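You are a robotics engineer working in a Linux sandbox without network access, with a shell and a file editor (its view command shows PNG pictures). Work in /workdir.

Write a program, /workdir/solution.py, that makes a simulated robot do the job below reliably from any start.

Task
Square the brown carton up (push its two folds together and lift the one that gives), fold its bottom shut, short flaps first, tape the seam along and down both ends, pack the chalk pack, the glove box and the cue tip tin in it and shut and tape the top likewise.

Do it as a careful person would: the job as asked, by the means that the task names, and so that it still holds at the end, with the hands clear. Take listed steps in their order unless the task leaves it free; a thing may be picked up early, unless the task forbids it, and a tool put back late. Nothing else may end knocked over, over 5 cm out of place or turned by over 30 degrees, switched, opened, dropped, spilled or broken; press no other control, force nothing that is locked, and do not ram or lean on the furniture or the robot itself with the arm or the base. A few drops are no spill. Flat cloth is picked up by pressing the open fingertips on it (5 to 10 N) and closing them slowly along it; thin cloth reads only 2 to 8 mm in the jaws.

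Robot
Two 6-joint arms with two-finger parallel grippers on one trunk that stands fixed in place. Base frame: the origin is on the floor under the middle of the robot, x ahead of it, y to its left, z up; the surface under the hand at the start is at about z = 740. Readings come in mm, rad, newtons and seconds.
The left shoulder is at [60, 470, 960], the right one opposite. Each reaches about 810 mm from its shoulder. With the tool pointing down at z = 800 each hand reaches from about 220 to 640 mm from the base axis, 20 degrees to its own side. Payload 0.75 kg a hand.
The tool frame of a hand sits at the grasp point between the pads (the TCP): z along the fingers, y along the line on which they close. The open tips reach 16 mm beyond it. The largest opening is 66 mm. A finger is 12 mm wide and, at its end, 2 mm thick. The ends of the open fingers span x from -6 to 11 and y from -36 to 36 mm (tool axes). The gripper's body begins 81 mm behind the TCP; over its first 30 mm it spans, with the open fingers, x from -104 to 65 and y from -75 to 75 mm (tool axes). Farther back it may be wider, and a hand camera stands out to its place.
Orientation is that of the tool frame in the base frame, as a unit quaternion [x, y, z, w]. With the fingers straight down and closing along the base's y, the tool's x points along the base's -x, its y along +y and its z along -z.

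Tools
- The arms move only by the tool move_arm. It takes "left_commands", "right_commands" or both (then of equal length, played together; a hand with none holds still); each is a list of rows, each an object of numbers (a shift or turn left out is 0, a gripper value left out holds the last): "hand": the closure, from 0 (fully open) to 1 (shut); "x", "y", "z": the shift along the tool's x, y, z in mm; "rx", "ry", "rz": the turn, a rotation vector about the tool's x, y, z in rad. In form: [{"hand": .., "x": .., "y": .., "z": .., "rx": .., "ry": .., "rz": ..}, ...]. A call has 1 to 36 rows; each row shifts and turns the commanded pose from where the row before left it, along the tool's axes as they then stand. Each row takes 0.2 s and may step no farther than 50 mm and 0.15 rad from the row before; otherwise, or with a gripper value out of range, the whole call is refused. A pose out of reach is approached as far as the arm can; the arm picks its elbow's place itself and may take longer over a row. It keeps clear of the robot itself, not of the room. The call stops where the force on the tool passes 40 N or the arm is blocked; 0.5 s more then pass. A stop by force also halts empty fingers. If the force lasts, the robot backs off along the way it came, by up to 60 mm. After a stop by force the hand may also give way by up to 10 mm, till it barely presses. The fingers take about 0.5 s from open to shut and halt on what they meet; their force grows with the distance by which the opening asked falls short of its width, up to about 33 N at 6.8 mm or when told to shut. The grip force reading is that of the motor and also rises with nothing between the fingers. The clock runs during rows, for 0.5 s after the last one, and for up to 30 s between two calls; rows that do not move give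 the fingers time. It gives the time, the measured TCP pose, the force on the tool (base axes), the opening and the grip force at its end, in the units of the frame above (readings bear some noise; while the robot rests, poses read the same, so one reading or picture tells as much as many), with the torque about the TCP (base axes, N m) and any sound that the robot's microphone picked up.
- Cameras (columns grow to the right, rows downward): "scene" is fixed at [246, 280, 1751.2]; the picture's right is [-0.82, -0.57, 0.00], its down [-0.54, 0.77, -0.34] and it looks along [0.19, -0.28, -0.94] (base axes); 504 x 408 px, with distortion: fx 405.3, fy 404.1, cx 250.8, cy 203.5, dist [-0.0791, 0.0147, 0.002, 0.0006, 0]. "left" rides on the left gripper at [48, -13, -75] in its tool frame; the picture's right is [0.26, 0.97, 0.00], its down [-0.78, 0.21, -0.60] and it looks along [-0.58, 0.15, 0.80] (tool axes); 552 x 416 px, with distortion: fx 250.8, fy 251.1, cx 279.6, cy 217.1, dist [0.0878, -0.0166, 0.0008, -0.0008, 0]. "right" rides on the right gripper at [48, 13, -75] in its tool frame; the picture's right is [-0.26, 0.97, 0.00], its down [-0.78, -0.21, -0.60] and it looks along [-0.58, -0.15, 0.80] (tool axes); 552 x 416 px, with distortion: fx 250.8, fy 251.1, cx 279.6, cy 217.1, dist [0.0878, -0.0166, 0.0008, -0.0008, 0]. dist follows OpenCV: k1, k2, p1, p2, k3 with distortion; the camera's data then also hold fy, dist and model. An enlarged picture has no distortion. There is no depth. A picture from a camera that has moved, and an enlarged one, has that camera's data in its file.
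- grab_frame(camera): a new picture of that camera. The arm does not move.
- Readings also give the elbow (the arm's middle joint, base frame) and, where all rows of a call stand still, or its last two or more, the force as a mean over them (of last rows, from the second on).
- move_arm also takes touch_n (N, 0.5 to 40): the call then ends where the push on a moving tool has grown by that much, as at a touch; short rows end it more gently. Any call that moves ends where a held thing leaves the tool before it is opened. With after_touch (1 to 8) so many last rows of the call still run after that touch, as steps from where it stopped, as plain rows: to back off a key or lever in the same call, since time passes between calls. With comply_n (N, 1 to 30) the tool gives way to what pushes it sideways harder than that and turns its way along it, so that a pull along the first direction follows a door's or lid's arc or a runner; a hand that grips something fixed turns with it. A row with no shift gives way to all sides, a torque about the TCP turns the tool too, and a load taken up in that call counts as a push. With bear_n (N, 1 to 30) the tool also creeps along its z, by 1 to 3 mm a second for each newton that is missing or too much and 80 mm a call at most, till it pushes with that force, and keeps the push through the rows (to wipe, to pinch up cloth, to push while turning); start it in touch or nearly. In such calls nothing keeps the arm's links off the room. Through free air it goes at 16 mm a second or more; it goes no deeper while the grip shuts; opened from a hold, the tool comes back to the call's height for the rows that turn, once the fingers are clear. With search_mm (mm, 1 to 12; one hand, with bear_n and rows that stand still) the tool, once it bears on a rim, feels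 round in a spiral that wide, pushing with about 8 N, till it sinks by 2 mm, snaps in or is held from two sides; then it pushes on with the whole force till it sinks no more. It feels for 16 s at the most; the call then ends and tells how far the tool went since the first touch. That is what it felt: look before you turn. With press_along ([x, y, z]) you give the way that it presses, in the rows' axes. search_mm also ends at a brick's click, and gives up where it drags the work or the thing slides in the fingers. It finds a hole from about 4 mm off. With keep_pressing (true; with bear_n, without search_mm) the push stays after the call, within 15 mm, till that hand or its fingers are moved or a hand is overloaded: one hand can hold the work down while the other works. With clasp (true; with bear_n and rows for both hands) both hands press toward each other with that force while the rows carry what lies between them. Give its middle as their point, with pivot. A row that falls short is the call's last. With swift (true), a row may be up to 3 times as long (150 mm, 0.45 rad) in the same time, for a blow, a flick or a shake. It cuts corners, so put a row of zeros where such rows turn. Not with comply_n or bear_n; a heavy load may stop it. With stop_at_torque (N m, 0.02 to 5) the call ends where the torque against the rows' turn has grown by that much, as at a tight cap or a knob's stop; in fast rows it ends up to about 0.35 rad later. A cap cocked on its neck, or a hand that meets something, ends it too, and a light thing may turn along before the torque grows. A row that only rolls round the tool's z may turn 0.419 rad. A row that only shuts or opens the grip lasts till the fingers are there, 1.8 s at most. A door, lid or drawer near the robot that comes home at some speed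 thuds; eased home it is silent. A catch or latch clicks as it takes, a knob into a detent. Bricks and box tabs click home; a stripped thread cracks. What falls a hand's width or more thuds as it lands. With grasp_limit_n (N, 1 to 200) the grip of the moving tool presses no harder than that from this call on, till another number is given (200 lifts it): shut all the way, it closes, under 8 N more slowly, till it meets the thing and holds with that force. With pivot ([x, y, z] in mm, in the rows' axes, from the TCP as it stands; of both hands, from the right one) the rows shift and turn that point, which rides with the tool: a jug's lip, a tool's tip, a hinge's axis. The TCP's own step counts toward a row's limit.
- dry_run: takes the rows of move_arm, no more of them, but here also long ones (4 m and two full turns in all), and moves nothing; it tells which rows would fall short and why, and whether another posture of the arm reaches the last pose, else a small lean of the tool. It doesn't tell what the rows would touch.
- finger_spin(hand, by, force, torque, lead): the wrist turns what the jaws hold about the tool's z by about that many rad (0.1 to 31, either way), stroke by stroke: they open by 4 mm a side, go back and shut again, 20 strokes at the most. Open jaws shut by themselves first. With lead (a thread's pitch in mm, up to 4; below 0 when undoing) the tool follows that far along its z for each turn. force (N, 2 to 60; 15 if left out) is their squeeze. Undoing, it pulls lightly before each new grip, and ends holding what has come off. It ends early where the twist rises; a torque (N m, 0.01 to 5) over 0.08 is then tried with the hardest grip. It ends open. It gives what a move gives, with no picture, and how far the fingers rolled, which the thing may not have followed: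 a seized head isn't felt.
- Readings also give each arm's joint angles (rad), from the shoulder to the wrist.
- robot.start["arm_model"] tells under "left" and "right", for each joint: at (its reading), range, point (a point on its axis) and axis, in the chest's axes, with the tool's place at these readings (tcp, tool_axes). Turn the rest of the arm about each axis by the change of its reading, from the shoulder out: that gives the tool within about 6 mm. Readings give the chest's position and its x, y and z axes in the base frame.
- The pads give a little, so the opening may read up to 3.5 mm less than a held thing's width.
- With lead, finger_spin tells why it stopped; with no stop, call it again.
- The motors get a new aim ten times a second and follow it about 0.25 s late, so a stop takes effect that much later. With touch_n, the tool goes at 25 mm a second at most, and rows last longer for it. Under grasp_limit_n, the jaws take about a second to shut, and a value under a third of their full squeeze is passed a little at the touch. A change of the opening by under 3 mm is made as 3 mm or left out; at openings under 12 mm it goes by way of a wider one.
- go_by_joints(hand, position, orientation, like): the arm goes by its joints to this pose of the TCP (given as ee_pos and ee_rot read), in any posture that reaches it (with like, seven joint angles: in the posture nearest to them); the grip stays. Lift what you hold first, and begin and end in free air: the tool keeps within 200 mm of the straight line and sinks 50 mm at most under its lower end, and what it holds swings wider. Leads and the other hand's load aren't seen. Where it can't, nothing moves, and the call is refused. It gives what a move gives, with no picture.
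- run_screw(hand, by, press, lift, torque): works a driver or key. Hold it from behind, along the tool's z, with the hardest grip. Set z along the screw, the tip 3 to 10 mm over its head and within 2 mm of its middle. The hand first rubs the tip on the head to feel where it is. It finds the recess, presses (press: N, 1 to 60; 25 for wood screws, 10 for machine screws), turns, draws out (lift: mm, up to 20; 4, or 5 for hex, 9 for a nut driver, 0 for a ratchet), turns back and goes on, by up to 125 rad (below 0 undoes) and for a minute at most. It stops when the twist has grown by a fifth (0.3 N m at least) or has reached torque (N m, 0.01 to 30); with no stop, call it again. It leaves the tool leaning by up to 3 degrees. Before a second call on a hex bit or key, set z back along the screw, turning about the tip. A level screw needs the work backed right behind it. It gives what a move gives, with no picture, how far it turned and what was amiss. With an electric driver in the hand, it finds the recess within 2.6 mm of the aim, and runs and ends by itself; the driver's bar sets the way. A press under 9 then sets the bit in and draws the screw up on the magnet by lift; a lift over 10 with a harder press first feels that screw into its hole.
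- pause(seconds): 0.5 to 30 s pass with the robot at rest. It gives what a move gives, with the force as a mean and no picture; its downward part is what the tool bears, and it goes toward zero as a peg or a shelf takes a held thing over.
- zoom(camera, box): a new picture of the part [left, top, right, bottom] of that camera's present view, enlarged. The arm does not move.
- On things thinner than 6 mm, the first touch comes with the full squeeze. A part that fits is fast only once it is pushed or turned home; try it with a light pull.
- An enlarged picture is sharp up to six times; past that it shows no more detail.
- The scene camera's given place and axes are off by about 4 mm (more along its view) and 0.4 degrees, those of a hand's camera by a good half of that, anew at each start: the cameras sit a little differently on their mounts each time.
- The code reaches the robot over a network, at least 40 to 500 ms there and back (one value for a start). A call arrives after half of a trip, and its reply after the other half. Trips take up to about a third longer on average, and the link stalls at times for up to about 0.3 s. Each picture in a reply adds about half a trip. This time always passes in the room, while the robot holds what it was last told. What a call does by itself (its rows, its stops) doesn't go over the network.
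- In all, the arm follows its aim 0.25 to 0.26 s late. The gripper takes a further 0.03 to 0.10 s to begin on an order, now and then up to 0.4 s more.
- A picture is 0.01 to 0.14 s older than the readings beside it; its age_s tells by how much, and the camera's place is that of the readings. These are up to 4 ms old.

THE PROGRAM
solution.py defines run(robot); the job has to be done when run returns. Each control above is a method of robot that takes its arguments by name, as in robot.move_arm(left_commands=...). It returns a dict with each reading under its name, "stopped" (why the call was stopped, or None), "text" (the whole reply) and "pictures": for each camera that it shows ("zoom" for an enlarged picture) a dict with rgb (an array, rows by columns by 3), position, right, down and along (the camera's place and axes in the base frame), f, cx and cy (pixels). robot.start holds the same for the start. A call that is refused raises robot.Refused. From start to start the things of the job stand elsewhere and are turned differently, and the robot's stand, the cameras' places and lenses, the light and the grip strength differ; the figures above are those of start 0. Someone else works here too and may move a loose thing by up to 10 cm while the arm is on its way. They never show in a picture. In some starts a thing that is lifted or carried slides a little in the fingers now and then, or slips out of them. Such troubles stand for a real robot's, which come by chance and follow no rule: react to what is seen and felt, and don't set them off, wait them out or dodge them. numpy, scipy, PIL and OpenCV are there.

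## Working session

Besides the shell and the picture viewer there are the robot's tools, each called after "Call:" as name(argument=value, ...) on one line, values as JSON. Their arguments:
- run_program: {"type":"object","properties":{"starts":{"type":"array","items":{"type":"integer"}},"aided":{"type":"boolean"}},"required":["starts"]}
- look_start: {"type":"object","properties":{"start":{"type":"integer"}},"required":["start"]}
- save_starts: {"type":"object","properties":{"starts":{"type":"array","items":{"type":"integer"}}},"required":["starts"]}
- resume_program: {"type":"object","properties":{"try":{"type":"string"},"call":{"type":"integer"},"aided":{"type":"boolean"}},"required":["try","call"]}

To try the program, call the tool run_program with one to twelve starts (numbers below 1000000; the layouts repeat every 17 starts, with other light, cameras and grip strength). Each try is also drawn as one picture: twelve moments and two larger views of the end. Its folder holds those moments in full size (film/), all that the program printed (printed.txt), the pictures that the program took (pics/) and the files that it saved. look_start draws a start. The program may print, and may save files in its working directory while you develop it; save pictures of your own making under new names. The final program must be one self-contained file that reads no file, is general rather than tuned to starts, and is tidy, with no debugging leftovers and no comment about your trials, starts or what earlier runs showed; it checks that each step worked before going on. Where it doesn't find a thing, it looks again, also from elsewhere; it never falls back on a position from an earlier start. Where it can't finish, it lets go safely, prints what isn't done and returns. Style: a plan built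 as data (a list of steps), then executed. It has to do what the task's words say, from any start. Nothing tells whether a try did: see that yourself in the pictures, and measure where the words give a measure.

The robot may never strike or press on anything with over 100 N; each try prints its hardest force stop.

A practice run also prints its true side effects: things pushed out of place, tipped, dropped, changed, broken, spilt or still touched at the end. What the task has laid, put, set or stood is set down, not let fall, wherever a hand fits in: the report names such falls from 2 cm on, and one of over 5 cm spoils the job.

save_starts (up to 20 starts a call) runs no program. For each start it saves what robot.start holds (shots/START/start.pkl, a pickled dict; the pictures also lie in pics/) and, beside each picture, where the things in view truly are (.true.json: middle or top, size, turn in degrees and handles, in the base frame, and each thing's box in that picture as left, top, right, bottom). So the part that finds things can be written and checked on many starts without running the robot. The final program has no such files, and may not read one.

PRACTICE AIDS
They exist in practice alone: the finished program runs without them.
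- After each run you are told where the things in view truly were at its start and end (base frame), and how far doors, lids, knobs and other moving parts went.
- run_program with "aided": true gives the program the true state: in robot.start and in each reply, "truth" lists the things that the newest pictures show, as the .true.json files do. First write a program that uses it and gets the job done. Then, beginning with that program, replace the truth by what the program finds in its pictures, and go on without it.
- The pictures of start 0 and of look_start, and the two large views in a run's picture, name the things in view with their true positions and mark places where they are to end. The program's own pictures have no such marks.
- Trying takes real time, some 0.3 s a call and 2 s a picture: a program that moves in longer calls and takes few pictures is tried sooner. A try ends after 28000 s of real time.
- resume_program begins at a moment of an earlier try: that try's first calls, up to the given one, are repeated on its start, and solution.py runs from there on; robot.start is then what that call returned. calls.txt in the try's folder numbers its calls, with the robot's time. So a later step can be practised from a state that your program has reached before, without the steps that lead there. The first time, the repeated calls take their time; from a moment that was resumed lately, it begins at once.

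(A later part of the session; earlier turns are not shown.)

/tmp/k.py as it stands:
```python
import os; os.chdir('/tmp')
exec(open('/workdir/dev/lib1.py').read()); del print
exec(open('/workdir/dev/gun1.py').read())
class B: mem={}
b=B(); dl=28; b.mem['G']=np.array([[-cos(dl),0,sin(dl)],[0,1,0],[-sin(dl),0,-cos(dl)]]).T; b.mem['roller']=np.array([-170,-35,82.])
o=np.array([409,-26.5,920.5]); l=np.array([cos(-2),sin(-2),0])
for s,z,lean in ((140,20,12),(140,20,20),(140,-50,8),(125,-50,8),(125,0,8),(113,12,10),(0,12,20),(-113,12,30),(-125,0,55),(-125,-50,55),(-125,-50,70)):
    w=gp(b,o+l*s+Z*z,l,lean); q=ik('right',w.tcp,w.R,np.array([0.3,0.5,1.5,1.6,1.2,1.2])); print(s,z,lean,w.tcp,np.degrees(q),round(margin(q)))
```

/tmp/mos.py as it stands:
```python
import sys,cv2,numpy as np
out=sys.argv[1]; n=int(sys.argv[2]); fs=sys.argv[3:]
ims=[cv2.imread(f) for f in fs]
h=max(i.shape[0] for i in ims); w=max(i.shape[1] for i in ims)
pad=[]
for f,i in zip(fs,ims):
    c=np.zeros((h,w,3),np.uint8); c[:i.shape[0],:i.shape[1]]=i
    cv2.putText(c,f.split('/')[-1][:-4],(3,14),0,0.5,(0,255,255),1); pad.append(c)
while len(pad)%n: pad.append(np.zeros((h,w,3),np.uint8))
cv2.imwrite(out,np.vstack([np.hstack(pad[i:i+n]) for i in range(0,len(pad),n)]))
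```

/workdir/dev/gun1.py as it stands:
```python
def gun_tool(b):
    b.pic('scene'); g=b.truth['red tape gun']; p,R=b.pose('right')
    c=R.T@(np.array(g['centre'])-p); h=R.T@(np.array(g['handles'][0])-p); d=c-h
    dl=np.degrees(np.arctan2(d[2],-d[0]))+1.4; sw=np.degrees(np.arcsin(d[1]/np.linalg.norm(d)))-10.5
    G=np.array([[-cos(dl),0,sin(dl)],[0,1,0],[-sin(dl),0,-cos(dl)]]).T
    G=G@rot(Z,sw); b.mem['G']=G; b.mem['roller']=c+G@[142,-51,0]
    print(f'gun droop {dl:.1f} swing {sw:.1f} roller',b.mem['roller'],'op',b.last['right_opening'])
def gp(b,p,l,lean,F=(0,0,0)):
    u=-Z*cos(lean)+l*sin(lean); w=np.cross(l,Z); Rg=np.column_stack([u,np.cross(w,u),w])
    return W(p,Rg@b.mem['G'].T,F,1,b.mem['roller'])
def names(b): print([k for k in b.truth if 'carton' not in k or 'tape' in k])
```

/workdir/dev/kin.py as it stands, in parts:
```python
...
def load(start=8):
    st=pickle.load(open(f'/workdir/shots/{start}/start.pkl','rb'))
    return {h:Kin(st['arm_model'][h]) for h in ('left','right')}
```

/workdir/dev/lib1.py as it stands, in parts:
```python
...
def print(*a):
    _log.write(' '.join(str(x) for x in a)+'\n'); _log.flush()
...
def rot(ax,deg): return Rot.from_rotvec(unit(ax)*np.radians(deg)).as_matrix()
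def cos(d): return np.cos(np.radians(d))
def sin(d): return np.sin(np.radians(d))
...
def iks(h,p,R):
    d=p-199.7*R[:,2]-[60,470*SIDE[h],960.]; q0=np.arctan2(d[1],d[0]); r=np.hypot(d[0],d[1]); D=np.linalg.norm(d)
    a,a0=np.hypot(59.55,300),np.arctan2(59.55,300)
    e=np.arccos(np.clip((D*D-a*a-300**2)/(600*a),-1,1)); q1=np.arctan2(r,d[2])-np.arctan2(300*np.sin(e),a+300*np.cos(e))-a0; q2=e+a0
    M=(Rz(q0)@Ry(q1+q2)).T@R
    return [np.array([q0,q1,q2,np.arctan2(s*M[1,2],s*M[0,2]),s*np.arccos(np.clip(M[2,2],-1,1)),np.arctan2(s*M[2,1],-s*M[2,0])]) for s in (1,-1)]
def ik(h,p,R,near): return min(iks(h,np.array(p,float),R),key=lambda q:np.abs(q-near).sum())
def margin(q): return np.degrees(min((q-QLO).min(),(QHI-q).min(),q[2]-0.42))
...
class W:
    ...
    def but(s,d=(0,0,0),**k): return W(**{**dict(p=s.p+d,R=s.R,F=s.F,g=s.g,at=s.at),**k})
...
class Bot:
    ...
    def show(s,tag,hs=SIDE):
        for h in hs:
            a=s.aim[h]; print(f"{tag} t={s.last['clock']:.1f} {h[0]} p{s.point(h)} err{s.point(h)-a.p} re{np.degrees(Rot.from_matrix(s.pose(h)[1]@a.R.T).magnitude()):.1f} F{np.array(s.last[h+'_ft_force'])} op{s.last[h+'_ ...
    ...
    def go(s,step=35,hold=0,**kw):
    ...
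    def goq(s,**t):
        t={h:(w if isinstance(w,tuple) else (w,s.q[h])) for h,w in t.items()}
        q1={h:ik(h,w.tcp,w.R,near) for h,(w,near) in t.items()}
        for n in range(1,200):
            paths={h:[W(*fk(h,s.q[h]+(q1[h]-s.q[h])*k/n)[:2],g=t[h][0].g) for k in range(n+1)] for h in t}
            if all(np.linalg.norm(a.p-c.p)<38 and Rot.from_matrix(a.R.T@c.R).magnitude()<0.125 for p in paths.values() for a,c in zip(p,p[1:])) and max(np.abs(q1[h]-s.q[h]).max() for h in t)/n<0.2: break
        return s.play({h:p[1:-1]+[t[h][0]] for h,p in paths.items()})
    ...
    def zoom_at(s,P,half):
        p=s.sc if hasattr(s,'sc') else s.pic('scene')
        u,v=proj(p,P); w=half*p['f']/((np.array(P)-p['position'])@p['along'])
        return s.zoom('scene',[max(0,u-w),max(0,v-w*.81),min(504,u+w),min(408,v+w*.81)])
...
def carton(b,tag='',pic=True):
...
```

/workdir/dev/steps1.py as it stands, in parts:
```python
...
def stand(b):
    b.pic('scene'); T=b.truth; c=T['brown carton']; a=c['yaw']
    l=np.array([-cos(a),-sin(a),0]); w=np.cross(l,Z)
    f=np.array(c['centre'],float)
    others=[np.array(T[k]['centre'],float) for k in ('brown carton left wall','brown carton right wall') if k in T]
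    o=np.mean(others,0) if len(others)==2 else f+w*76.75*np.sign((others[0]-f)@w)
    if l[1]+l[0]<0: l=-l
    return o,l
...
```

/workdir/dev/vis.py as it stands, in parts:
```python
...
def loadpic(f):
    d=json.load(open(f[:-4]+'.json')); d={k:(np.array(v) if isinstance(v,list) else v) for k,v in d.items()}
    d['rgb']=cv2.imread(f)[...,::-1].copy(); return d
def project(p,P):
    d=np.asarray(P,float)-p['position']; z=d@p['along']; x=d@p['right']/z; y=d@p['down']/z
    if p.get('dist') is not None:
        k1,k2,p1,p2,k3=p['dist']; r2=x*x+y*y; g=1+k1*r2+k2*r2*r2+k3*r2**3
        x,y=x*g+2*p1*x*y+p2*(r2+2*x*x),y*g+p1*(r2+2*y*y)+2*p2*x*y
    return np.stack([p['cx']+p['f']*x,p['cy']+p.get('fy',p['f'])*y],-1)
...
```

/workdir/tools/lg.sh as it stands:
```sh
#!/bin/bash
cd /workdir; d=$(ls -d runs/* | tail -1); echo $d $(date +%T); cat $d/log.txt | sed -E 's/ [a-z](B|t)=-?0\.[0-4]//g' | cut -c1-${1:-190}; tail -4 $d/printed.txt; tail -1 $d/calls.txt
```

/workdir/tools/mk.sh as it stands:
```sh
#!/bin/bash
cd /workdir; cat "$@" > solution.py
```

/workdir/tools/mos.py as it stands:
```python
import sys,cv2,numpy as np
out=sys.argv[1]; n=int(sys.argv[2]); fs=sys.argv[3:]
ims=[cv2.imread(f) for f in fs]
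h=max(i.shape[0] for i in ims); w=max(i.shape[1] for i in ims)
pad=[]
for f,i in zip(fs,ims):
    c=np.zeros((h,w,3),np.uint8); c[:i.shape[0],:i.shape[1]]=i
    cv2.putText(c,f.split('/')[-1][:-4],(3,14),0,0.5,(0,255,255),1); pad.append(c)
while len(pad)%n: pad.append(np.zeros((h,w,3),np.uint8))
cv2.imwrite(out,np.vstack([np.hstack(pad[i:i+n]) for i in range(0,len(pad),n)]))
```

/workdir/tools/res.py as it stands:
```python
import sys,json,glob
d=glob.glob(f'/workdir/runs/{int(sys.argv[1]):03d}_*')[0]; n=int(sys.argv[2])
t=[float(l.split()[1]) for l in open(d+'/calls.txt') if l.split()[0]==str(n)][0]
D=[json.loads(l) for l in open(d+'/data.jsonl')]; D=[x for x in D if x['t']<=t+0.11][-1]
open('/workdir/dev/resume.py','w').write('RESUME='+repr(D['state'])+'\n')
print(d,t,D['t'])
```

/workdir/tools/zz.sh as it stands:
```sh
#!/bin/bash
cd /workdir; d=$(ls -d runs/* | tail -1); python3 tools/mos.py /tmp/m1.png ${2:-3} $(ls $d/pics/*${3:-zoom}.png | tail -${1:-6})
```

```bash
cd /workdir && tools/lg.sh 220; tools/zz.sh 6 3
```

```text
runs/028_start8 13:24:43
 C[403.0, -103.0, 866.0] yaw-2.0 tilt90 bB=90.3 fB=87.9 lB=90.0 rB=90.0 bt=1.5 ft=0.5 bW=92.6 lW=87.4 rW=87.4
SOUND 138.4 rip
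over C[403.0, -103.0, 866.0] yaw-2.0 tilt90 bB=90.3 fB=89.9 lB=90.0 rB=90.0 bt=1.8 bW=92.6 lW=87.4 rW=87.4
 t=138.4 r p[487.8 -16.3 930.4] err[-20.6  13.2  -5.1] re3.5 F[11.4  7.7  3.6] op21.8
gun droop 29.0 swing 0.4 roller [-167.9  -32.4   86.2] op 21.8
SOUND 141.3 rip
top C[403.0, -102.0, 866.0] yaw-2.0 tilt90 bB=90.3 fB=89.9 lB=90.1 rB=90.0 bt=1.9 bW=92.6 lW=87.4 rW=87.4
 t=141.3 r p[454.3 -22.3 929.7] err[-14.1   5.8  -2.8] re2.1 F[7.1 4.3 6.8] op21.8
gun droop 28.6 swing 0.4 roller [-169.1  -31.8   84.6] op 21.8
left off C[403.0, -102.0, 866.0] yaw-2.0 tilt90 bB=90.3 fB=89.9 lB=90.1 rB=90.0 bt=2.0 bW=92.6 lW=87.4 rW=87.4
 t=145.7 r p[453.6 -22.1 929.9] err[-14.8   6.   -2.6] re2.1 F[7.8 3.5 6.1] op21.8
gun droop 29.2 swing 0.4 roller [-168.2  -31.2   86.8] op 21.8
side t=153.8 l p[418.   27.2 912.5] err[-2.3  1.6 -8. ] re1.4 F[0.8 0.9 6.8] op0.0
SOUND 160.6 rip, rip, rip, rip
near C[403.0, -103.0, 866.0] yaw-2.0 tilt90 bB=90.3 fB=89.9 lB=90.0 rB=90.0 bt=1.2 ft=0.7 bW=92.6 lW=87.4 rW=87.4
 t=160.6 r p[276.1 -24.2 909.3] err[-27.4  -1.8 -23.2] re5.1 F[ 3.9  7.3 -2.7] op21.8
gun droop 28.5 swing 0.3 roller [-167.8  -32.1   85.4] op 21.8
  File "solution.py", line 65, in row
    if margin(q)<0 or np.abs(q-s.q[h]).max()>0.7: raise RuntimeError(f'{h} cannot reach {w.tcp} q={np.degrees(q)} from {np.degrees(s.q[h])}')
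                                                  ^^^^^^^^^^^^^^^^^^^^^^^^^^^^^^^^^^^^^^^^^^^^^^^^^^^^^^^^^^^^^^^^^^^^^^^^^^^^^^^^^^^^^^^^^^^
RuntimeError: right cannot reach [ 209.6  -13.3 1100.9] q=[ 73.5  -9.4 116.6 -36.5   6.6 176.2] from [ 72.1  -9.3 115.5 -16.9   7.  157.6]
100 161.1 s zoom
```

View /tmp/m1.png

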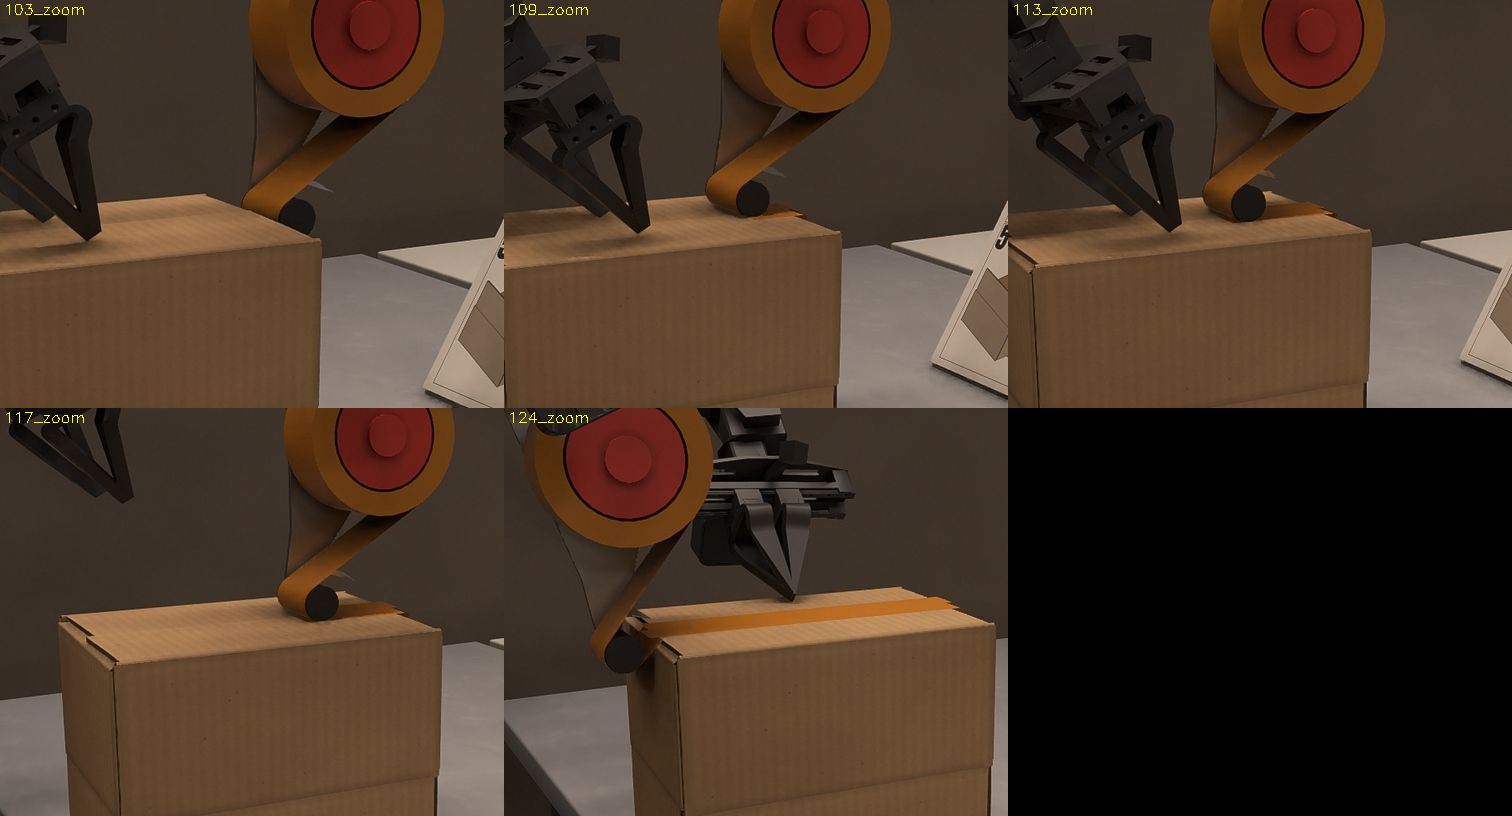

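```bash
cd /workdir && cat runs/028_start8/calls.txt | tail -20 | tr '\n' ';'; cat > /tmp/k2.py <<'EOF'
exec(open('/tmp/k.py').read().split('for s,z')[0])
for name,path in dict(early=[(60,12,8),(60,12,55),(-113,12,55),(-125,-45,58)],mid=[(60,12,8),(30,12,70),(-113,12,70),(-125,-45,60)],late=[(60,12,8),(-113,12,0),(-113,12,55),(-125,-45,58)]).items():
    q=np.radians([38,25,70,55,50,100]); print(name)
    for a,c in zip(path,path[1:]):
        for t in np.linspace(0,1,31)[1:]:
            s,z,lean=np.array(a)*(1-t)+np.array(c)*t
            w=gp(b,o+l*s+Z*z,l,lean); q=ik('right',w.tcp,w.R,q)
            if round(t*30)%10==0: print(round(s),round(z),round(lean),np.degrees(q).round(),round(margin(q)))
EOF
python3 /tmp/k2.py
```

```text
81 135.9 s grab_frame;82 136.1 s grab_frame;83 138.4 s move_arm;84 138.5 s grab_frame;85 138.7 s grab_frame;86 139.0 s zoom;87 141.3 s move_arm;88 141.4 s grab_frame;89 141.6 s grab_frame;90 141.8 s zoom;91 145.7 s move_arm;92 145.8 s grab_frame;93 146.0 s grab_frame;94 146.2 s zoom;95 150.9 s move_arm;96 153.8 s move_arm;97 160.6 s move_arm;98 160.8 s grab_frame;99 160.9 s grab_frame;100 161.1 s zoom;early
60 12 24 [41. 13. 83. 57. 39. 87.] 57
60 12 39 [ 48.   5. 101.  71.  21.  59.] 65
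60 12 55 [ 56.   2. 114. 141.  14. -23.] 34
2 12 55 [  65.   -2.  120. -180.   12.  -59.] -5
-55 12 55 [  75.   -6.  124. -140.   16.  -94.] 35
-113 12 55 [  86.   -7.  125. -118.   24. -112.] 53
-117 -7 56 [  88.   -5.  128. -124.   28. -105.] 50
-121 -26 57 [  89.   -2.  130. -129.   32.  -99.] 46
-125 -45 58 [  91.    1.  131. -133.   37.  -95.] 42
mid
50 12 29 [44.  9. 91. 59. 32. 80.] 61
40 12 49 [ 56.   1. 112. 115.  11.   8.] 60
30 12 70 [  67.    4.  127. -169.   31.  -80.] 6
-18 12 70 [  76.    1.  130. -154.   34.  -92.] 21
-65 12 70 [  85.    0.  131. -140.   38. -101.] 35
-113 12 70 [  95.    1.  131. -128.   43. -109.] 47
-117 -7 67 [  94.    1.  131. -129.   42. -105.] 46
-121 -26 63 [  93.    2.  131. -131.   41. -100.] 44
-125 -45 60 [  92.    3.  132. -133.   39.  -96.] 42
late
2 12 5 [ 38.  18.  74.  56.  52. 105.] 50
-55 12 3 [ 42.  11.  84.  57.  48. 107.] 59
-113 12 0 [ 46.   5.  92.  57.  44. 110.] 65
-113 12 18 [ 58.  -5. 105.  47.  25. 106.] 69
-113 12 37 [ 72.  -9. 116. -19.   6. 160.] 15
-113 12 55 [ 86.  -7. 125.  62. -24.  68.] 53
-117 -7 56 [ 88.  -5. 128.  56. -28.  75.] 50
-121 -26 57 [ 89.  -2. 130.  51. -32.  81.] 48
-125 -45 58 [ 91.   1. 131.  47. -37.  85.] 47
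```

```bash
cd /workdir && cat > /tmp/k2.py <<'EOF'
exec(open('/tmp/k.py').read().split('for s,z')[0])
dl=29; b.mem['G']=np.array([[-cos(dl),0,sin(dl)],[0,1,0],[-sin(dl),0,-cos(dl)]]).T@rot(Z,.4); b.mem['roller']=np.array([-168.2,-31.2,86.8])
for s in range(-90,30,10):
    m=[(abs(np.degrees(iks('right',*(lambda w:(w.tcp,w.R))(gp(b,o+l*s+Z*12,l,lean)))[0][4])),lean) for lean in np.arange(20,60,.5)]
    print(s,min(m))
EOF
python3 /tmp/k2.py
```

```text
-90 (np.float64(4.775738898566352), np.float64(40.5))
-80 (np.float64(3.6802877687193103), np.float64(41.5))
-70 (np.float64(2.580350303599981), np.float64(42.5))
-60 (np.float64(1.4757586695376772), np.float64(43.0))
-50 (np.float64(0.3544712451621179), np.float64(44.0))
-40 (np.float64(0.7992986917845507), np.float64(45.0))
-30 (np.float64(1.9459768069813046), np.float64(46.0))
-20 (np.float64(3.028916529630788), np.float64(46.5))
-10 (np.float64(4.148097457868405), np.float64(47.5))
0 (np.float64(5.2266092198422145), np.float64(48.0))
10 (np.float64(6.306360288442312), np.float64(48.5))
20 (np.float64(7.373945166472077), np.float64(49.0))
```

```bash
cd /workdir && cat > dev/e18.py <<'EOF'
def run(robot):
    b=Bot(robot); carton(b)
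    o,l=stand(b); o[2]=920.5; w=np.cross(Z,l)
    P=lambda s,z,y=0:o+l*s+Z*z+w*y
    def st(t,c=None):
        b.show(t,['right']); gun_tool(b)
        if c is not None: b.zoom_at(c,130)
    b.go(right=[gp(b,P(0,12),l,15,-Z*4),gp(b,P(-47,12),l,35,-Z*3)],step=10)
    b.goq(right=gp(b,P(-47,12),l,53,-Z*3)); st('crossed',P(-60,0))
    b.go(right=[gp(b,P(-110,12),l,62,-Z*2)],step=8); st('end',P(-110,0))
    b.go(right=[gp(b,P(-113.5-12*sin(a),12*cos(a)),l,62,(l*sin(a)-Z*cos(a))*2) for a in (30,60,90)],step=5); st('round',P(-110,-20))
    b.go(right=gp(b,P(-125.5,-50),l,62,l*3),step=6); st('down',P(-110,-20))
    def blade(lean,F):
        a=gp(b,P(-113.5,-30),l,lean,F); a.at=a.at+b.mem['G']@[-11.5,27,0]; return a
    b.go(right=gp(b,P(-125.5,-50),l,45,l*3),step=6); st('45',P(-110,-20))
    b.go(right=blade(30,l*4),step=6); st('30',P(-110,-20))
    b.go(right=blade(30,l*0).but(-l*15),step=6); st('away',P(-110,-20))
    b.go(right=blade(40,l*0).but(-l*50+Z*10),step=10); st('away2',P(-110,-20)); carton(b)
EOF
python3 tools/res.py 28 96 && tools/mk.sh dev/lib1.py dev/resume.py dev/steps1.py dev/gun1.py dev/e18.py
```

```text
/workdir/runs/028_start8 153.8 153.8
```

Call:
resume_program(try="028_start8", call=96, aided=true)

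```text
start 8: the program ran to its end; ended at 180 s after 28 calls; force stops 0; side effects: carton back bottom is still touched; tape gun is still touched; picture: runs/029_start8/film.png
truly, at the start (base frame, mm): chalk pack middle [616.0, 193.0, 753.0], turned -109.0 degrees; brown carton inside top [410.0, -55.0, 818.0], turned -90.0 degrees; glove box middle [497.0, 154.0, 756.0], turned -129.0 degrees; cue tip tin middle [409.0, 254.0, 752.0], turned 49.0 degrees; brown carton back bottom flap middle [366.0, -205.0, 751.0], turned to 0.0 degrees (shut 90.0, open 0.0); brown carton front bottom flap middle [366.0, -55.0, 742.0], turned to 0.0 degrees (shut 90.0, open 0.0); brown carton right bottom flap middle [370.0, -240.0, 744.0], turned to -0.0 degrees (shut 90.0, open 0.0); brown carton left bottom flap middle [370.0, -20.0, 748.0], turned to 0.0 degrees (shut 90.0, open 0.0); brown carton back wall middle [455.0, -205.0, 751.0], turned to 178.0 degrees (shut 90.0, open 0.0); brown carton right wall middle [455.0, -240.0, 744.0], turned to 2.0 degrees (shut 90.0, open 0.0); brown carton left wall middle [455.0, -20.0, 748.0], turned to 2.0 degrees (shut 90.0, open 0.0); brown carton back top flap middle [544.0, -205.0, 751.0], turned to 0.0 degrees (shut 90.0, open 0.0); brown carton right top flap middle [540.0, -240.0, 744.0], turned to -0.0 degrees (shut 90.0, open 0.0); brown carton front top flap middle [544.0, -55.0, 742.0], turned to 0.0 degrees (shut 90.0, open 0.0); brown carton left top flap middle [540.0, -20.0, 748.0], turned to 0.0 degrees (shut 90.0, open 0.0)
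truly, at the end (base frame, mm): brown carton middle [410.0, -105.0, 866.0], turned -1.0 degrees; brown carton inside top [411.0, -29.0, 911.0], turned -1.0 degrees; glove box middle [497.0, 154.0, 756.0], turned -129.0 degrees; cue tip tin middle [409.0, 254.0, 752.0], turned 49.0 degrees; brown carton back bottom flap middle [418.0, 10.0, 917.0], turned to 90.3 degrees (shut 90.0, open 0.0); brown carton back wall middle [418.0, 48.0, 866.0], turned to 92.5 degrees (shut 90.0, open 0.0); red tape gun middle [179.0, -20.0, 1011.0], turned -6.0 degrees; brown carton right bottom flap middle [488.0, -28.0, 913.0], turned to 90.0 degrees (shut 90.0, open 0.0); brown carton front bottom flap middle [410.0, -67.0, 917.0], turned to 89.8 degrees (shut 90.0, open 0.0); brown carton left bottom flap middle [340.0, -29.0, 913.0], turned to 90.0 degrees (shut 90.0, open 0.0); brown carton left wall middle [302.0, -27.0, 866.0], turned to 87.5 degrees (shut 90.0, open 0.0); brown carton right top flap middle [526.0, -30.0, 782.0], turned to -0.0 degrees (shut 90.0, open 0.0); brown carton left top flap middle [302.0, -27.0, 782.0], turned to -0.0 degrees (shut 90.0, open 0.0); brown carton front top flap middle [410.0, -105.0, 778.0], turned to 0.8 degrees (shut 90.0, open 0.0); leaflet middle [829.0, -130.0, 873.0], turned -90.0 degrees
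truly, parts that move: brown carton back bottom flap turns from 90 (shut) to 0 (open) degrees: 0 at the start, 0 to 90.3 on the way, 90.3 at the end; brown carton front bottom flap turns from 90 (shut) to 0 (open) degrees: 0 at the start, 0 to 89.9 on the way, 89.8 at the end; brown carton right bottom flap turns from 90 (shut) to 0 (open) degrees: -0 at the start, -0 to 90 on the way, 90 at the end; brown carton left bottom flap turns from 90 (shut) to 0 (open) degrees: 0 at the start, 0 to 90.1 on the way, 90 at the end; brown carton back wall turns from 90 (shut) to 0 (open) degrees: 178 at the start, 92.5 to 178 on the way, 92.5 at the end; brown carton right wall turns from 90 (shut) to 0 (open) degrees: 2 at the start, 2 to 87.5 on the way, 87.5 at the end; brown carton left wall turns from 90 (shut) to 0 (open) degrees: 2 at the start, 2 to 87.5 on the way, 87.5 at the end; brown carton back top flap turns from 90 (shut) to 0 (open) degrees: 0 at the start, 0 to 0 on the way, 0 at the end
```

```bash
cd /workdir && tools/lg.sh 220; tools/zz.sh 8 3
```

```text
runs/029_start8 13:28:32
 C[403.0, -103.0, 866.0] yaw-2.0 tilt90 bB=90.3 fB=89.9 lB=90.1 rB=90.0 bW=92.6 lW=87.4 rW=87.4
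SOUND 159.0 rip
crossed t=160.4 r p[359.6 -24.1 929.4] err[-1.9  0.2 -3.1] re0.6 F[ 2.   6.6 -2.2] op21.8
gun droop 27.4 swing 0.7 roller [-171.   -28.8   81.9] op 21.8
SOUND 163.6 snap
end t=163.6 r p[300.  -23.4 933.5] err[ 1.4 -1.2  1. ] re0.4 F[0.9 0.5 0.4] op21.8
gun droop 27.2 swing 0.2 roller [-173.   -31.8   81.9] op 21.8
round t=166.0 r p[288.9 -23.5 923.3] err[ 5.8 -1.9  2.8] re1.7 F[-0.7  1.6 -0.2] op21.8
gun droop 26.8 swing -0.3 roller [-172.6  -33.7   80.6] op 21.8
SOUND 168.9 rip
down t=168.9 r p[286.3 -23.5 873.4] err[ 3.2 -1.9  2.9] re1.7 F[-3.7  1.  -0.1] op21.8
gun droop 27.2 swing -0.8 roller [-171.3  -34.5   81.4] op 21.8
45 t=172.1 r p[289.3 -24.6 871.8] err[ 6.2 -3.   1.3] re2.2 F[-4.2  1.7 -7.7] op21.8
gun droop 27.6 swing -1.2 roller [-171.4  -35.9   82.6] op 21.8
SOUND 175.1 snap
30 t=175.1 r p[303.7 -27.2 888.4] err[ 8.6 -5.1 -2.1] re2.1 F[-0.8 -1.2 -7.8] op21.8
gun droop 28.9 swing -1.7 roller [-165.3  -38.5   86. ] op 21.8
away t=176.7 r p[281.9 -22.8 886.1] err[ 1.8 -1.3 -4.4] re1.4 F[ 2.2  6.8 -4.9] op21.8
gun droop 28.6 swing -1.5 roller [-168.5  -36.7   86. ] op 21.8
away2 t=179.3 r p[247.1 -22.7 898.4] err[ 2.  -2.4 -2.1] re1.3 F[ 0.8 -0.1 -1.8] op21.8
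gun droop 27.8 swing -1.4 roller [-170.7  -38.3   83.6] op 21.8
 C[410.0, -105.0, 866.0] yaw-1.0 tilt90 bB=90.3 fB=89.8 lB=90.0 rB=90.0 ft=0.8 bW=92.5 lW=87.5 rW=87.5
124 179.8 s grab_frame
```

View /tmp/m1.png

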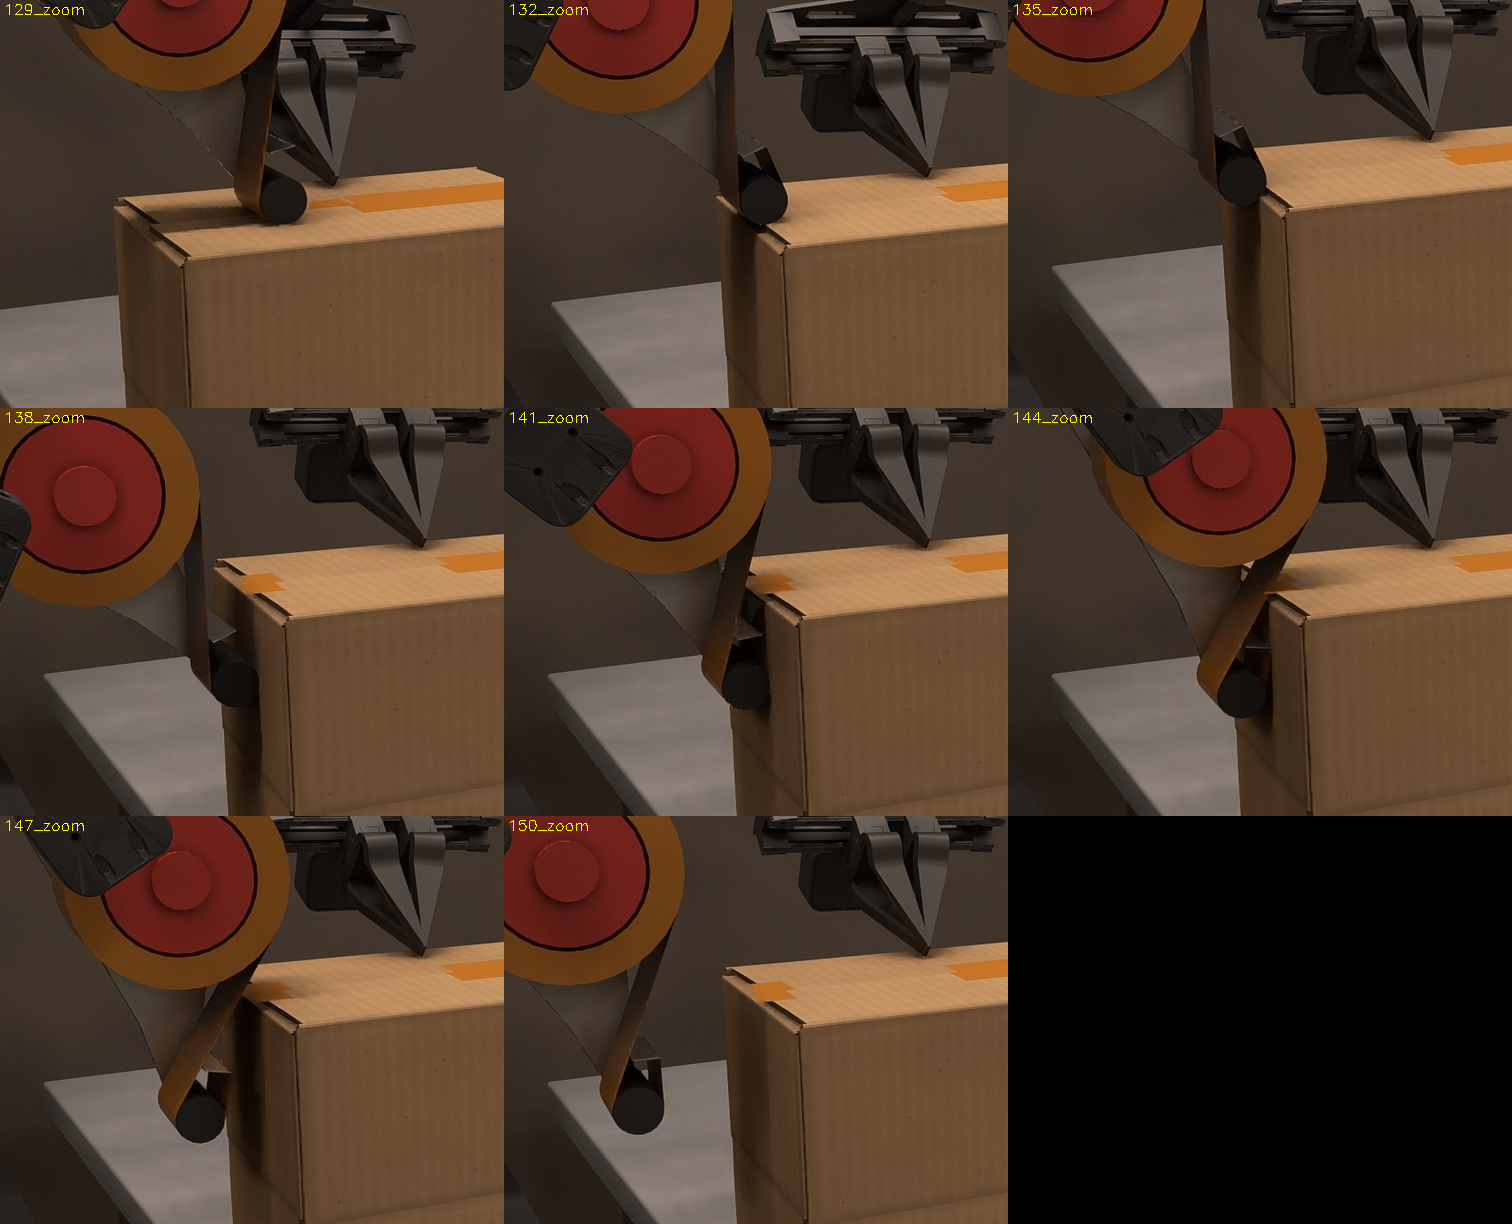

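```bash
cd /workdir && python3 -c "
import cv2,numpy as np
a=cv2.imread('runs/029_start8/pics/150_zoom.png')[130:400,170:400]; a=cv2.resize(a,None,fx=2.2,fy=2.2,interpolation=cv2.INTER_CUBIC).astype(float)
r=(a[...,2]-a[...,0])/(a.sum(2)+1); r=np.clip((r-0.15)*255/0.3,0,255)
cv2.imwrite('/tmp/m1.png',np.hstack([np.clip(a*1.8,0,255),np.dstack([r]*3)]).astype(np.uint8))"
```

```text
(no output)
```

View /tmp/m1.png

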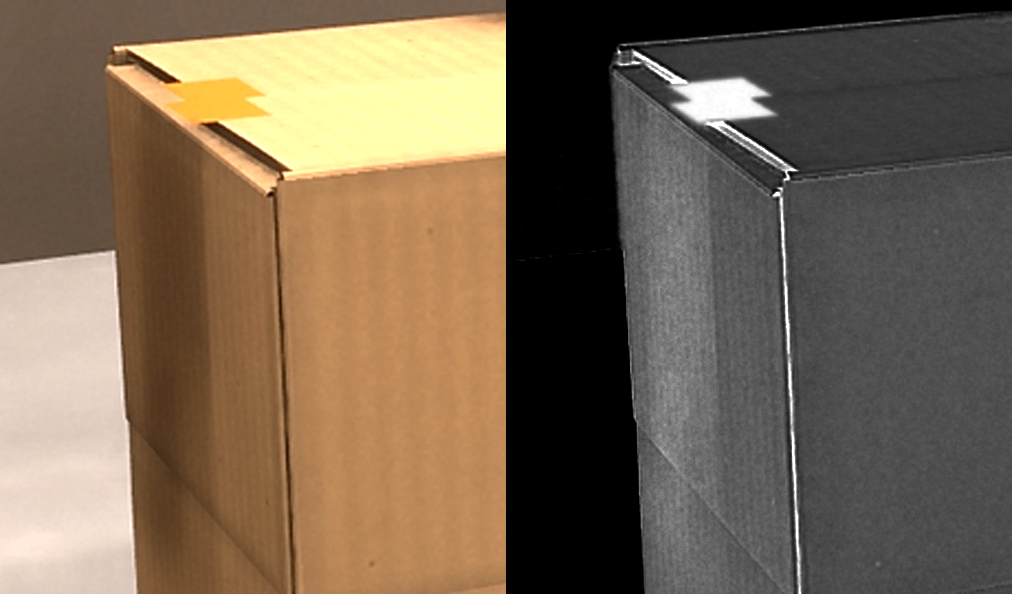

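```bash
cd /workdir && cat > dev/e19.py <<'EOF'
def run(robot):
    b=Bot(robot); carton(b)
    o,l=stand(b); o[2]=920.5; w=np.cross(Z,l)
    P=lambda s,z,y=0:o+l*s+Z*z+w*y
    def st(t,c=None):
        b.show(t,['right']); gun_tool(b)
        if c is not None: b.zoom_at(c,110)
    a=b.aim['left']; b.go(left=a.but(-Z*6,F=-Z*20-w*1)); b.show('left',['left'])
    b.go(right=[gp(b,P(-150,-20),l,65),gp(b,P(-125.5,-12),l,65),gp(b,P(-125.5,-12),l,65,l*7)],step=[15,6,6]); st('on',P(-110,-20))
    b.go(right=gp(b,P(-125.5,-35),l,65,l*7),step=5); st('mid',P(-110,-20))
    b.go(right=gp(b,P(-125.5,-65),l,65,l*7),step=5); st('down',P(-110,-20))
    b.go(right=gp(b,P(-145,-65),l,65),step=5); st('off',P(-110,-20))
    b.go(right=gp(b,P(-175,-65),l,65),step=5); st('off2',P(-110,-20))
    b.go(right=gp(b,P(-205,-40),l,60),step=5); st('off3',P(-110,-20)); carton(b)
EOF
python3 tools/res.py 29 124 && tools/mk.sh dev/lib1.py dev/resume.py dev/steps1.py dev/gun1.py dev/e19.py
```

```text
/workdir/runs/029_start8 179.8 179.3
```

Call:
resume_program(try="029_start8", call=124, aided=true)

```text
start 8: the program ran to its end; ended at 197 s after 22 calls; force stops 0; side effects: carton back bottom is still touched; tape gun is still touched; picture: runs/030_start8/film.png
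truly, at the start (base frame, mm): chalk pack middle [616.0, 193.0, 753.0], turned -109.0 degrees; brown carton inside top [410.0, -55.0, 818.0], turned -90.0 degrees; glove box middle [497.0, 154.0, 756.0], turned -129.0 degrees; cue tip tin middle [409.0, 254.0, 752.0], turned 49.0 degrees; brown carton back bottom flap middle [366.0, -205.0, 751.0], turned to 0.0 degrees (shut 90.0, open 0.0); brown carton front bottom flap middle [366.0, -55.0, 742.0], turned to 0.0 degrees (shut 90.0, open 0.0); brown carton right bottom flap middle [370.0, -240.0, 744.0], turned to -0.0 degrees (shut 90.0, open 0.0); brown carton left bottom flap middle [370.0, -20.0, 748.0], turned to 0.0 degrees (shut 90.0, open 0.0); brown carton back wall middle [455.0, -205.0, 751.0], turned to 178.0 degrees (shut 90.0, open 0.0); brown carton right wall middle [455.0, -240.0, 744.0], turned to 2.0 degrees (shut 90.0, open 0.0); brown carton left wall middle [455.0, -20.0, 748.0], turned to 2.0 degrees (shut 90.0, open 0.0); brown carton back top flap middle [544.0, -205.0, 751.0], turned to 0.0 degrees (shut 90.0, open 0.0); brown carton right top flap middle [540.0, -240.0, 744.0], turned to -0.0 degrees (shut 90.0, open 0.0); brown carton front top flap middle [544.0, -55.0, 742.0], turned to 0.0 degrees (shut 90.0, open 0.0); brown carton left top flap middle [540.0, -20.0, 748.0], turned to 0.0 degrees (shut 90.0, open 0.0)
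truly, at the end (base frame, mm): brown carton middle [423.0, -107.0, 866.0], turned 2.0 degrees; chalk pack middle [616.0, 193.0, 753.0], turned -109.0 degrees; brown carton inside top [421.0, -31.0, 911.0], turned 2.0 degrees; cue tip tin middle [409.0, 254.0, 752.0], turned 49.0 degrees; brown carton back bottom flap middle [426.0, 8.0, 917.0], turned to 90.3 degrees (shut 90.0, open 0.0); brown carton back wall middle [425.0, 46.0, 866.0], turned to 92.5 degrees (shut 90.0, open 0.0); red tape gun middle [112.0, -24.0, 993.0], turned -3.0 degrees; brown carton left bottom flap middle [351.0, -34.0, 913.0], turned to 90.0 degrees (shut 90.0, open 0.0); brown carton right bottom flap middle [498.0, -27.0, 913.0], turned to 90.0 degrees (shut 90.0, open 0.0); brown carton front bottom flap middle [422.0, -69.0, 917.0], turned to 89.8 degrees (shut 90.0, open 0.0); brown carton left wall middle [312.0, -34.0, 866.0], turned to 87.5 degrees (shut 90.0, open 0.0); brown carton right wall middle [536.0, -27.0, 866.0], turned to 87.5 degrees (shut 90.0, open 0.0); brown carton back top flap middle [425.0, 46.0, 778.0], turned to 0.8 degrees (shut 90.0, open 0.0); brown carton left top flap middle [312.0, -34.0, 781.0], turned to -0.0 degrees (shut 90.0, open 0.0); brown carton right top flap middle [536.0, -27.0, 781.0], turned to -0.0 degrees (shut 90.0, open 0.0); brown carton front top flap middle [423.0, -107.0, 778.0], turned to 0.8 degrees (shut 90.0, open 0.0)
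truly, parts that move: brown carton back bottom flap turns from 90 (shut) to 0 (open) degrees: 0 at the start, 0 to 90.3 on the way, 90.3 at the end; brown carton front bottom flap turns from 90 (shut) to 0 (open) degrees: 0 at the start, 0 to 89.9 on the way, 89.8 at the end; brown carton right bottom flap turns from 90 (shut) to 0 (open) degrees: -0 at the start, -0 to 90 on the way, 90 at the end; brown carton left bottom flap turns from 90 (shut) to 0 (open) degrees: 0 at the start, 0 to 90.1 on the way, 90 at the end; brown carton back wall turns from 90 (shut) to 0 (open) degrees: 178 at the start, 92.5 to 178 on the way, 92.5 at the end; brown carton right wall turns from 90 (shut) to 0 (open) degrees: 2 at the start, 2 to 87.5 on the way, 87.5 at the end; brown carton left wall turns from 90 (shut) to 0 (open) degrees: 2 at the start, 2 to 87.5 on the way, 87.5 at the end; brown carton back top flap turns from 90 (shut) to 0 (open) degrees: 0 at the start, 0 to 1.8 on the way, 0.8 at the end
```

```bash
cd /workdir && tools/lg.sh 220; tools/zz.sh 6 3
```

```text
runs/030_start8 13:31:05
 C[410.0, -105.0, 866.0] yaw-1.0 tilt90 bB=90.3 fB=89.8 lB=90.0 rB=90.0 bt=0.8 ft=0.8 bW=92.5 lW=87.5 rW=87.5
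left t=181.5 l p[416.8  22.8 912. ] err[-3.5 -2.8 -2.5] re0.8 F[ 1.3  0.  14.7] op0.0
SOUND 184.8 rip
on t=184.8 r p[298.3 -30.9 911.6] err[ 9.8 -4.6  3.1] re2.2 F[-5.5  5.4 -7.5] op21.8
gun droop 27.3 swing -1.6 roller [-170.9  -37.5   81.6] op 21.8
SOUND 186.8 rip
mid t=186.8 r p[298.9 -30.6 892.8] err[10.4 -4.3  7.3] re3.0 F[-5.7  1.  -0.3] op21.8
gun droop 27.4 swing -2.1 roller [-170.9  -39.2   81.6] op 21.8
SOUND 189.0 rip
down t=189.0 r p[298.9 -29.1 863.8] err[10.4 -2.8  8.3] re2.9 F[-6.2  0.9  0.4] op21.8
gun droop 27.0 swing -1.9 roller [-171.5  -38.5   81. ] op 21.8
off t=190.8 r p[274.8 -29.6 857.6] err[ 5.8 -3.6  2.1] re2.0 F[ 1.4 -3.3 -0.9] op21.8
gun droop 27.1 swing -1.8 roller [-171.7  -37.8   81.1] op 21.8
off2 t=193.3 r p[243.5 -26.2 857.2] err[ 4.5 -0.8  1.7] re1.3 F[ 2.5 -4.9 -2.2] op21.8
gun droop 27.7 swing -2.6 roller [-170.3  -40.8   82.8] op 21.8
off3 t=196.1 r p[213.  -26.3 880.2] err[ 4.  -1.3 -0.3] re1.5 F[ 1.7 -1.2 -8.9] op21.8
gun droop 27.1 swing -2.6 roller [-171.6  -41.9   81.2] op 21.8
 C[423.0, -107.0, 866.0] yaw2.0 tilt90 bB=90.3 fB=89.8 lB=90.0 rB=90.0 bt=0.8 ft=0.8 bW=92.5 lW=87.5 rW=87.5
146 196.7 s grab_frame
```

View /tmp/m1.png

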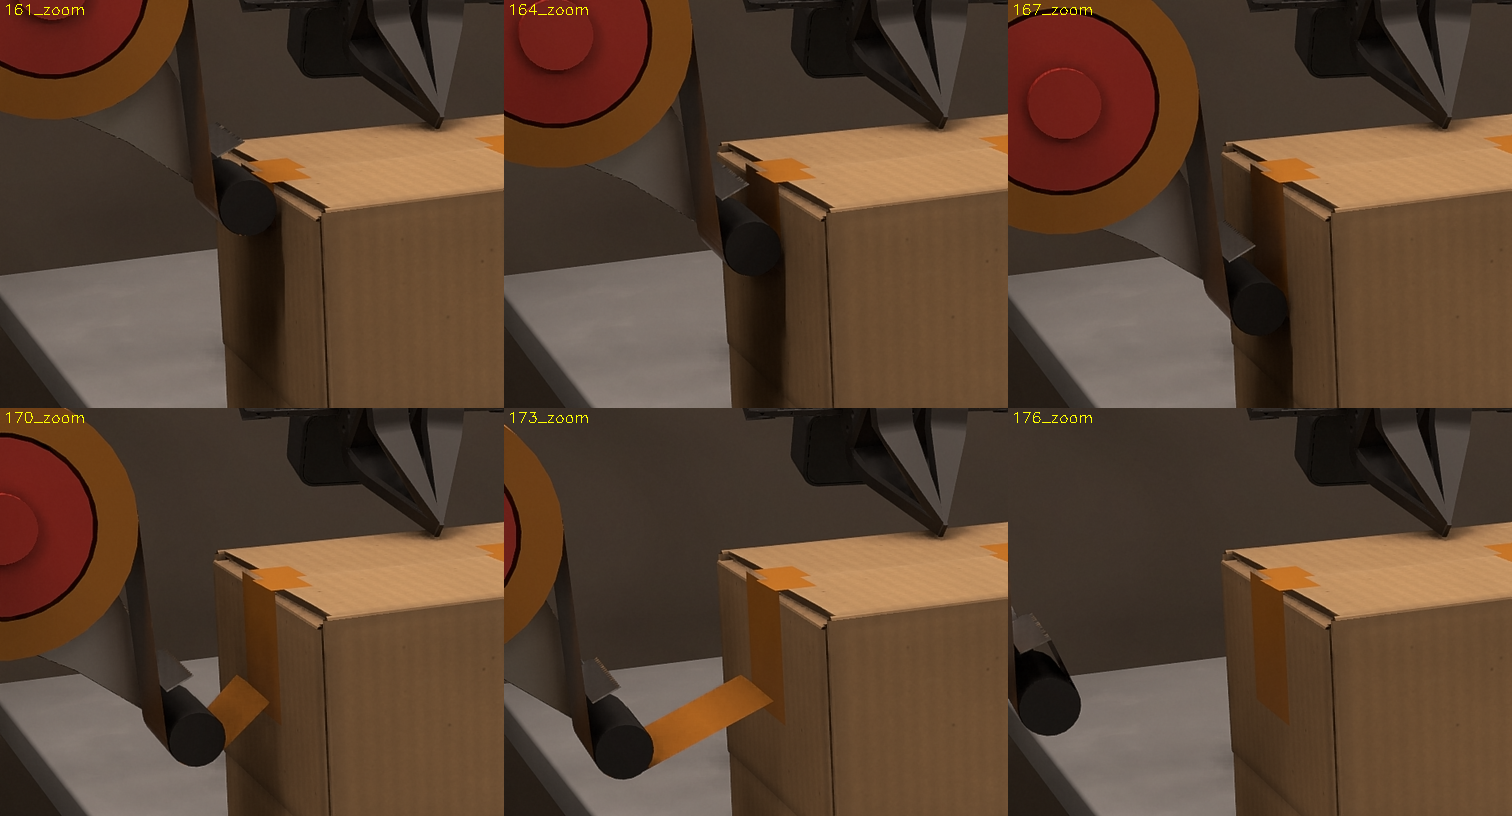

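```bash
cd /workdir && cat > /tmp/ov.py <<'EOF'
import sys; sys.path.insert(0,'/workdir/dev')
from vis import *
def outline(T):
    t=T['brown carton inside']; a=np.radians(t['yaw']+90); ex=np.array([np.cos(a),np.sin(a),0]); ey=np.cross([0,0,1],ex); o=np.array(t['top'])+44.5*ex; o[2]=740
    return o,ex,ey
ims=[]
for s in map(int,sys.argv[1:]):
    T={}
    for c in ('scene','left','right'):
        for t in json.load(open(f'/workdir/shots/{s}/pics/000_{c}.true.json'))['things']: T[t['name']]=t
    o,ex,ey=outline(T)
    for c in ('left','right'):
        p=loadpic(f'/workdir/shots/{s}/pics/000_{c}.png'); im=p['rgb'][...,::-1].copy()
        C=[(-127,110),(127,110),(127,-260),(-127,-260),(-127,110)]
        for a,b in zip(C,C[1:]):
            P=[o+ex*(a[0]+(b[0]-a[0])*t)+ey*(a[1]+(b[1]-a[1])*t)+[0,0,9] for t in np.linspace(0,1,60)]
            for q in P:
                d=q-p['position']
                if d@p['along']>0.6*np.linalg.norm(d): cv2.circle(im,tuple(np.round(project(p,q)).astype(int)),1,(0,255,0),-1)
        for n in ('chalk pack','glove box','cue tip tin'):
            if n in T:
                q=np.array(T[n]['centre']); q[2]=T[n]['foot_top_z'][1]; d=q-p['position']
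                if d@p['along']>0.6*np.linalg.norm(d): cv2.circle(im,tuple(np.round(project(p,q)).astype(int)),3,(255,0,255),-1)
        ims.append(im)
cv2.imwrite('/tmp/m1.png',np.vstack([np.hstack(ims[i:i+4]) for i in range(0,len(ims),4)])[::1,::1])
EOF
python3 /tmp/ov.py 0 3 8 5 12 15
```

```text
(no output)
```

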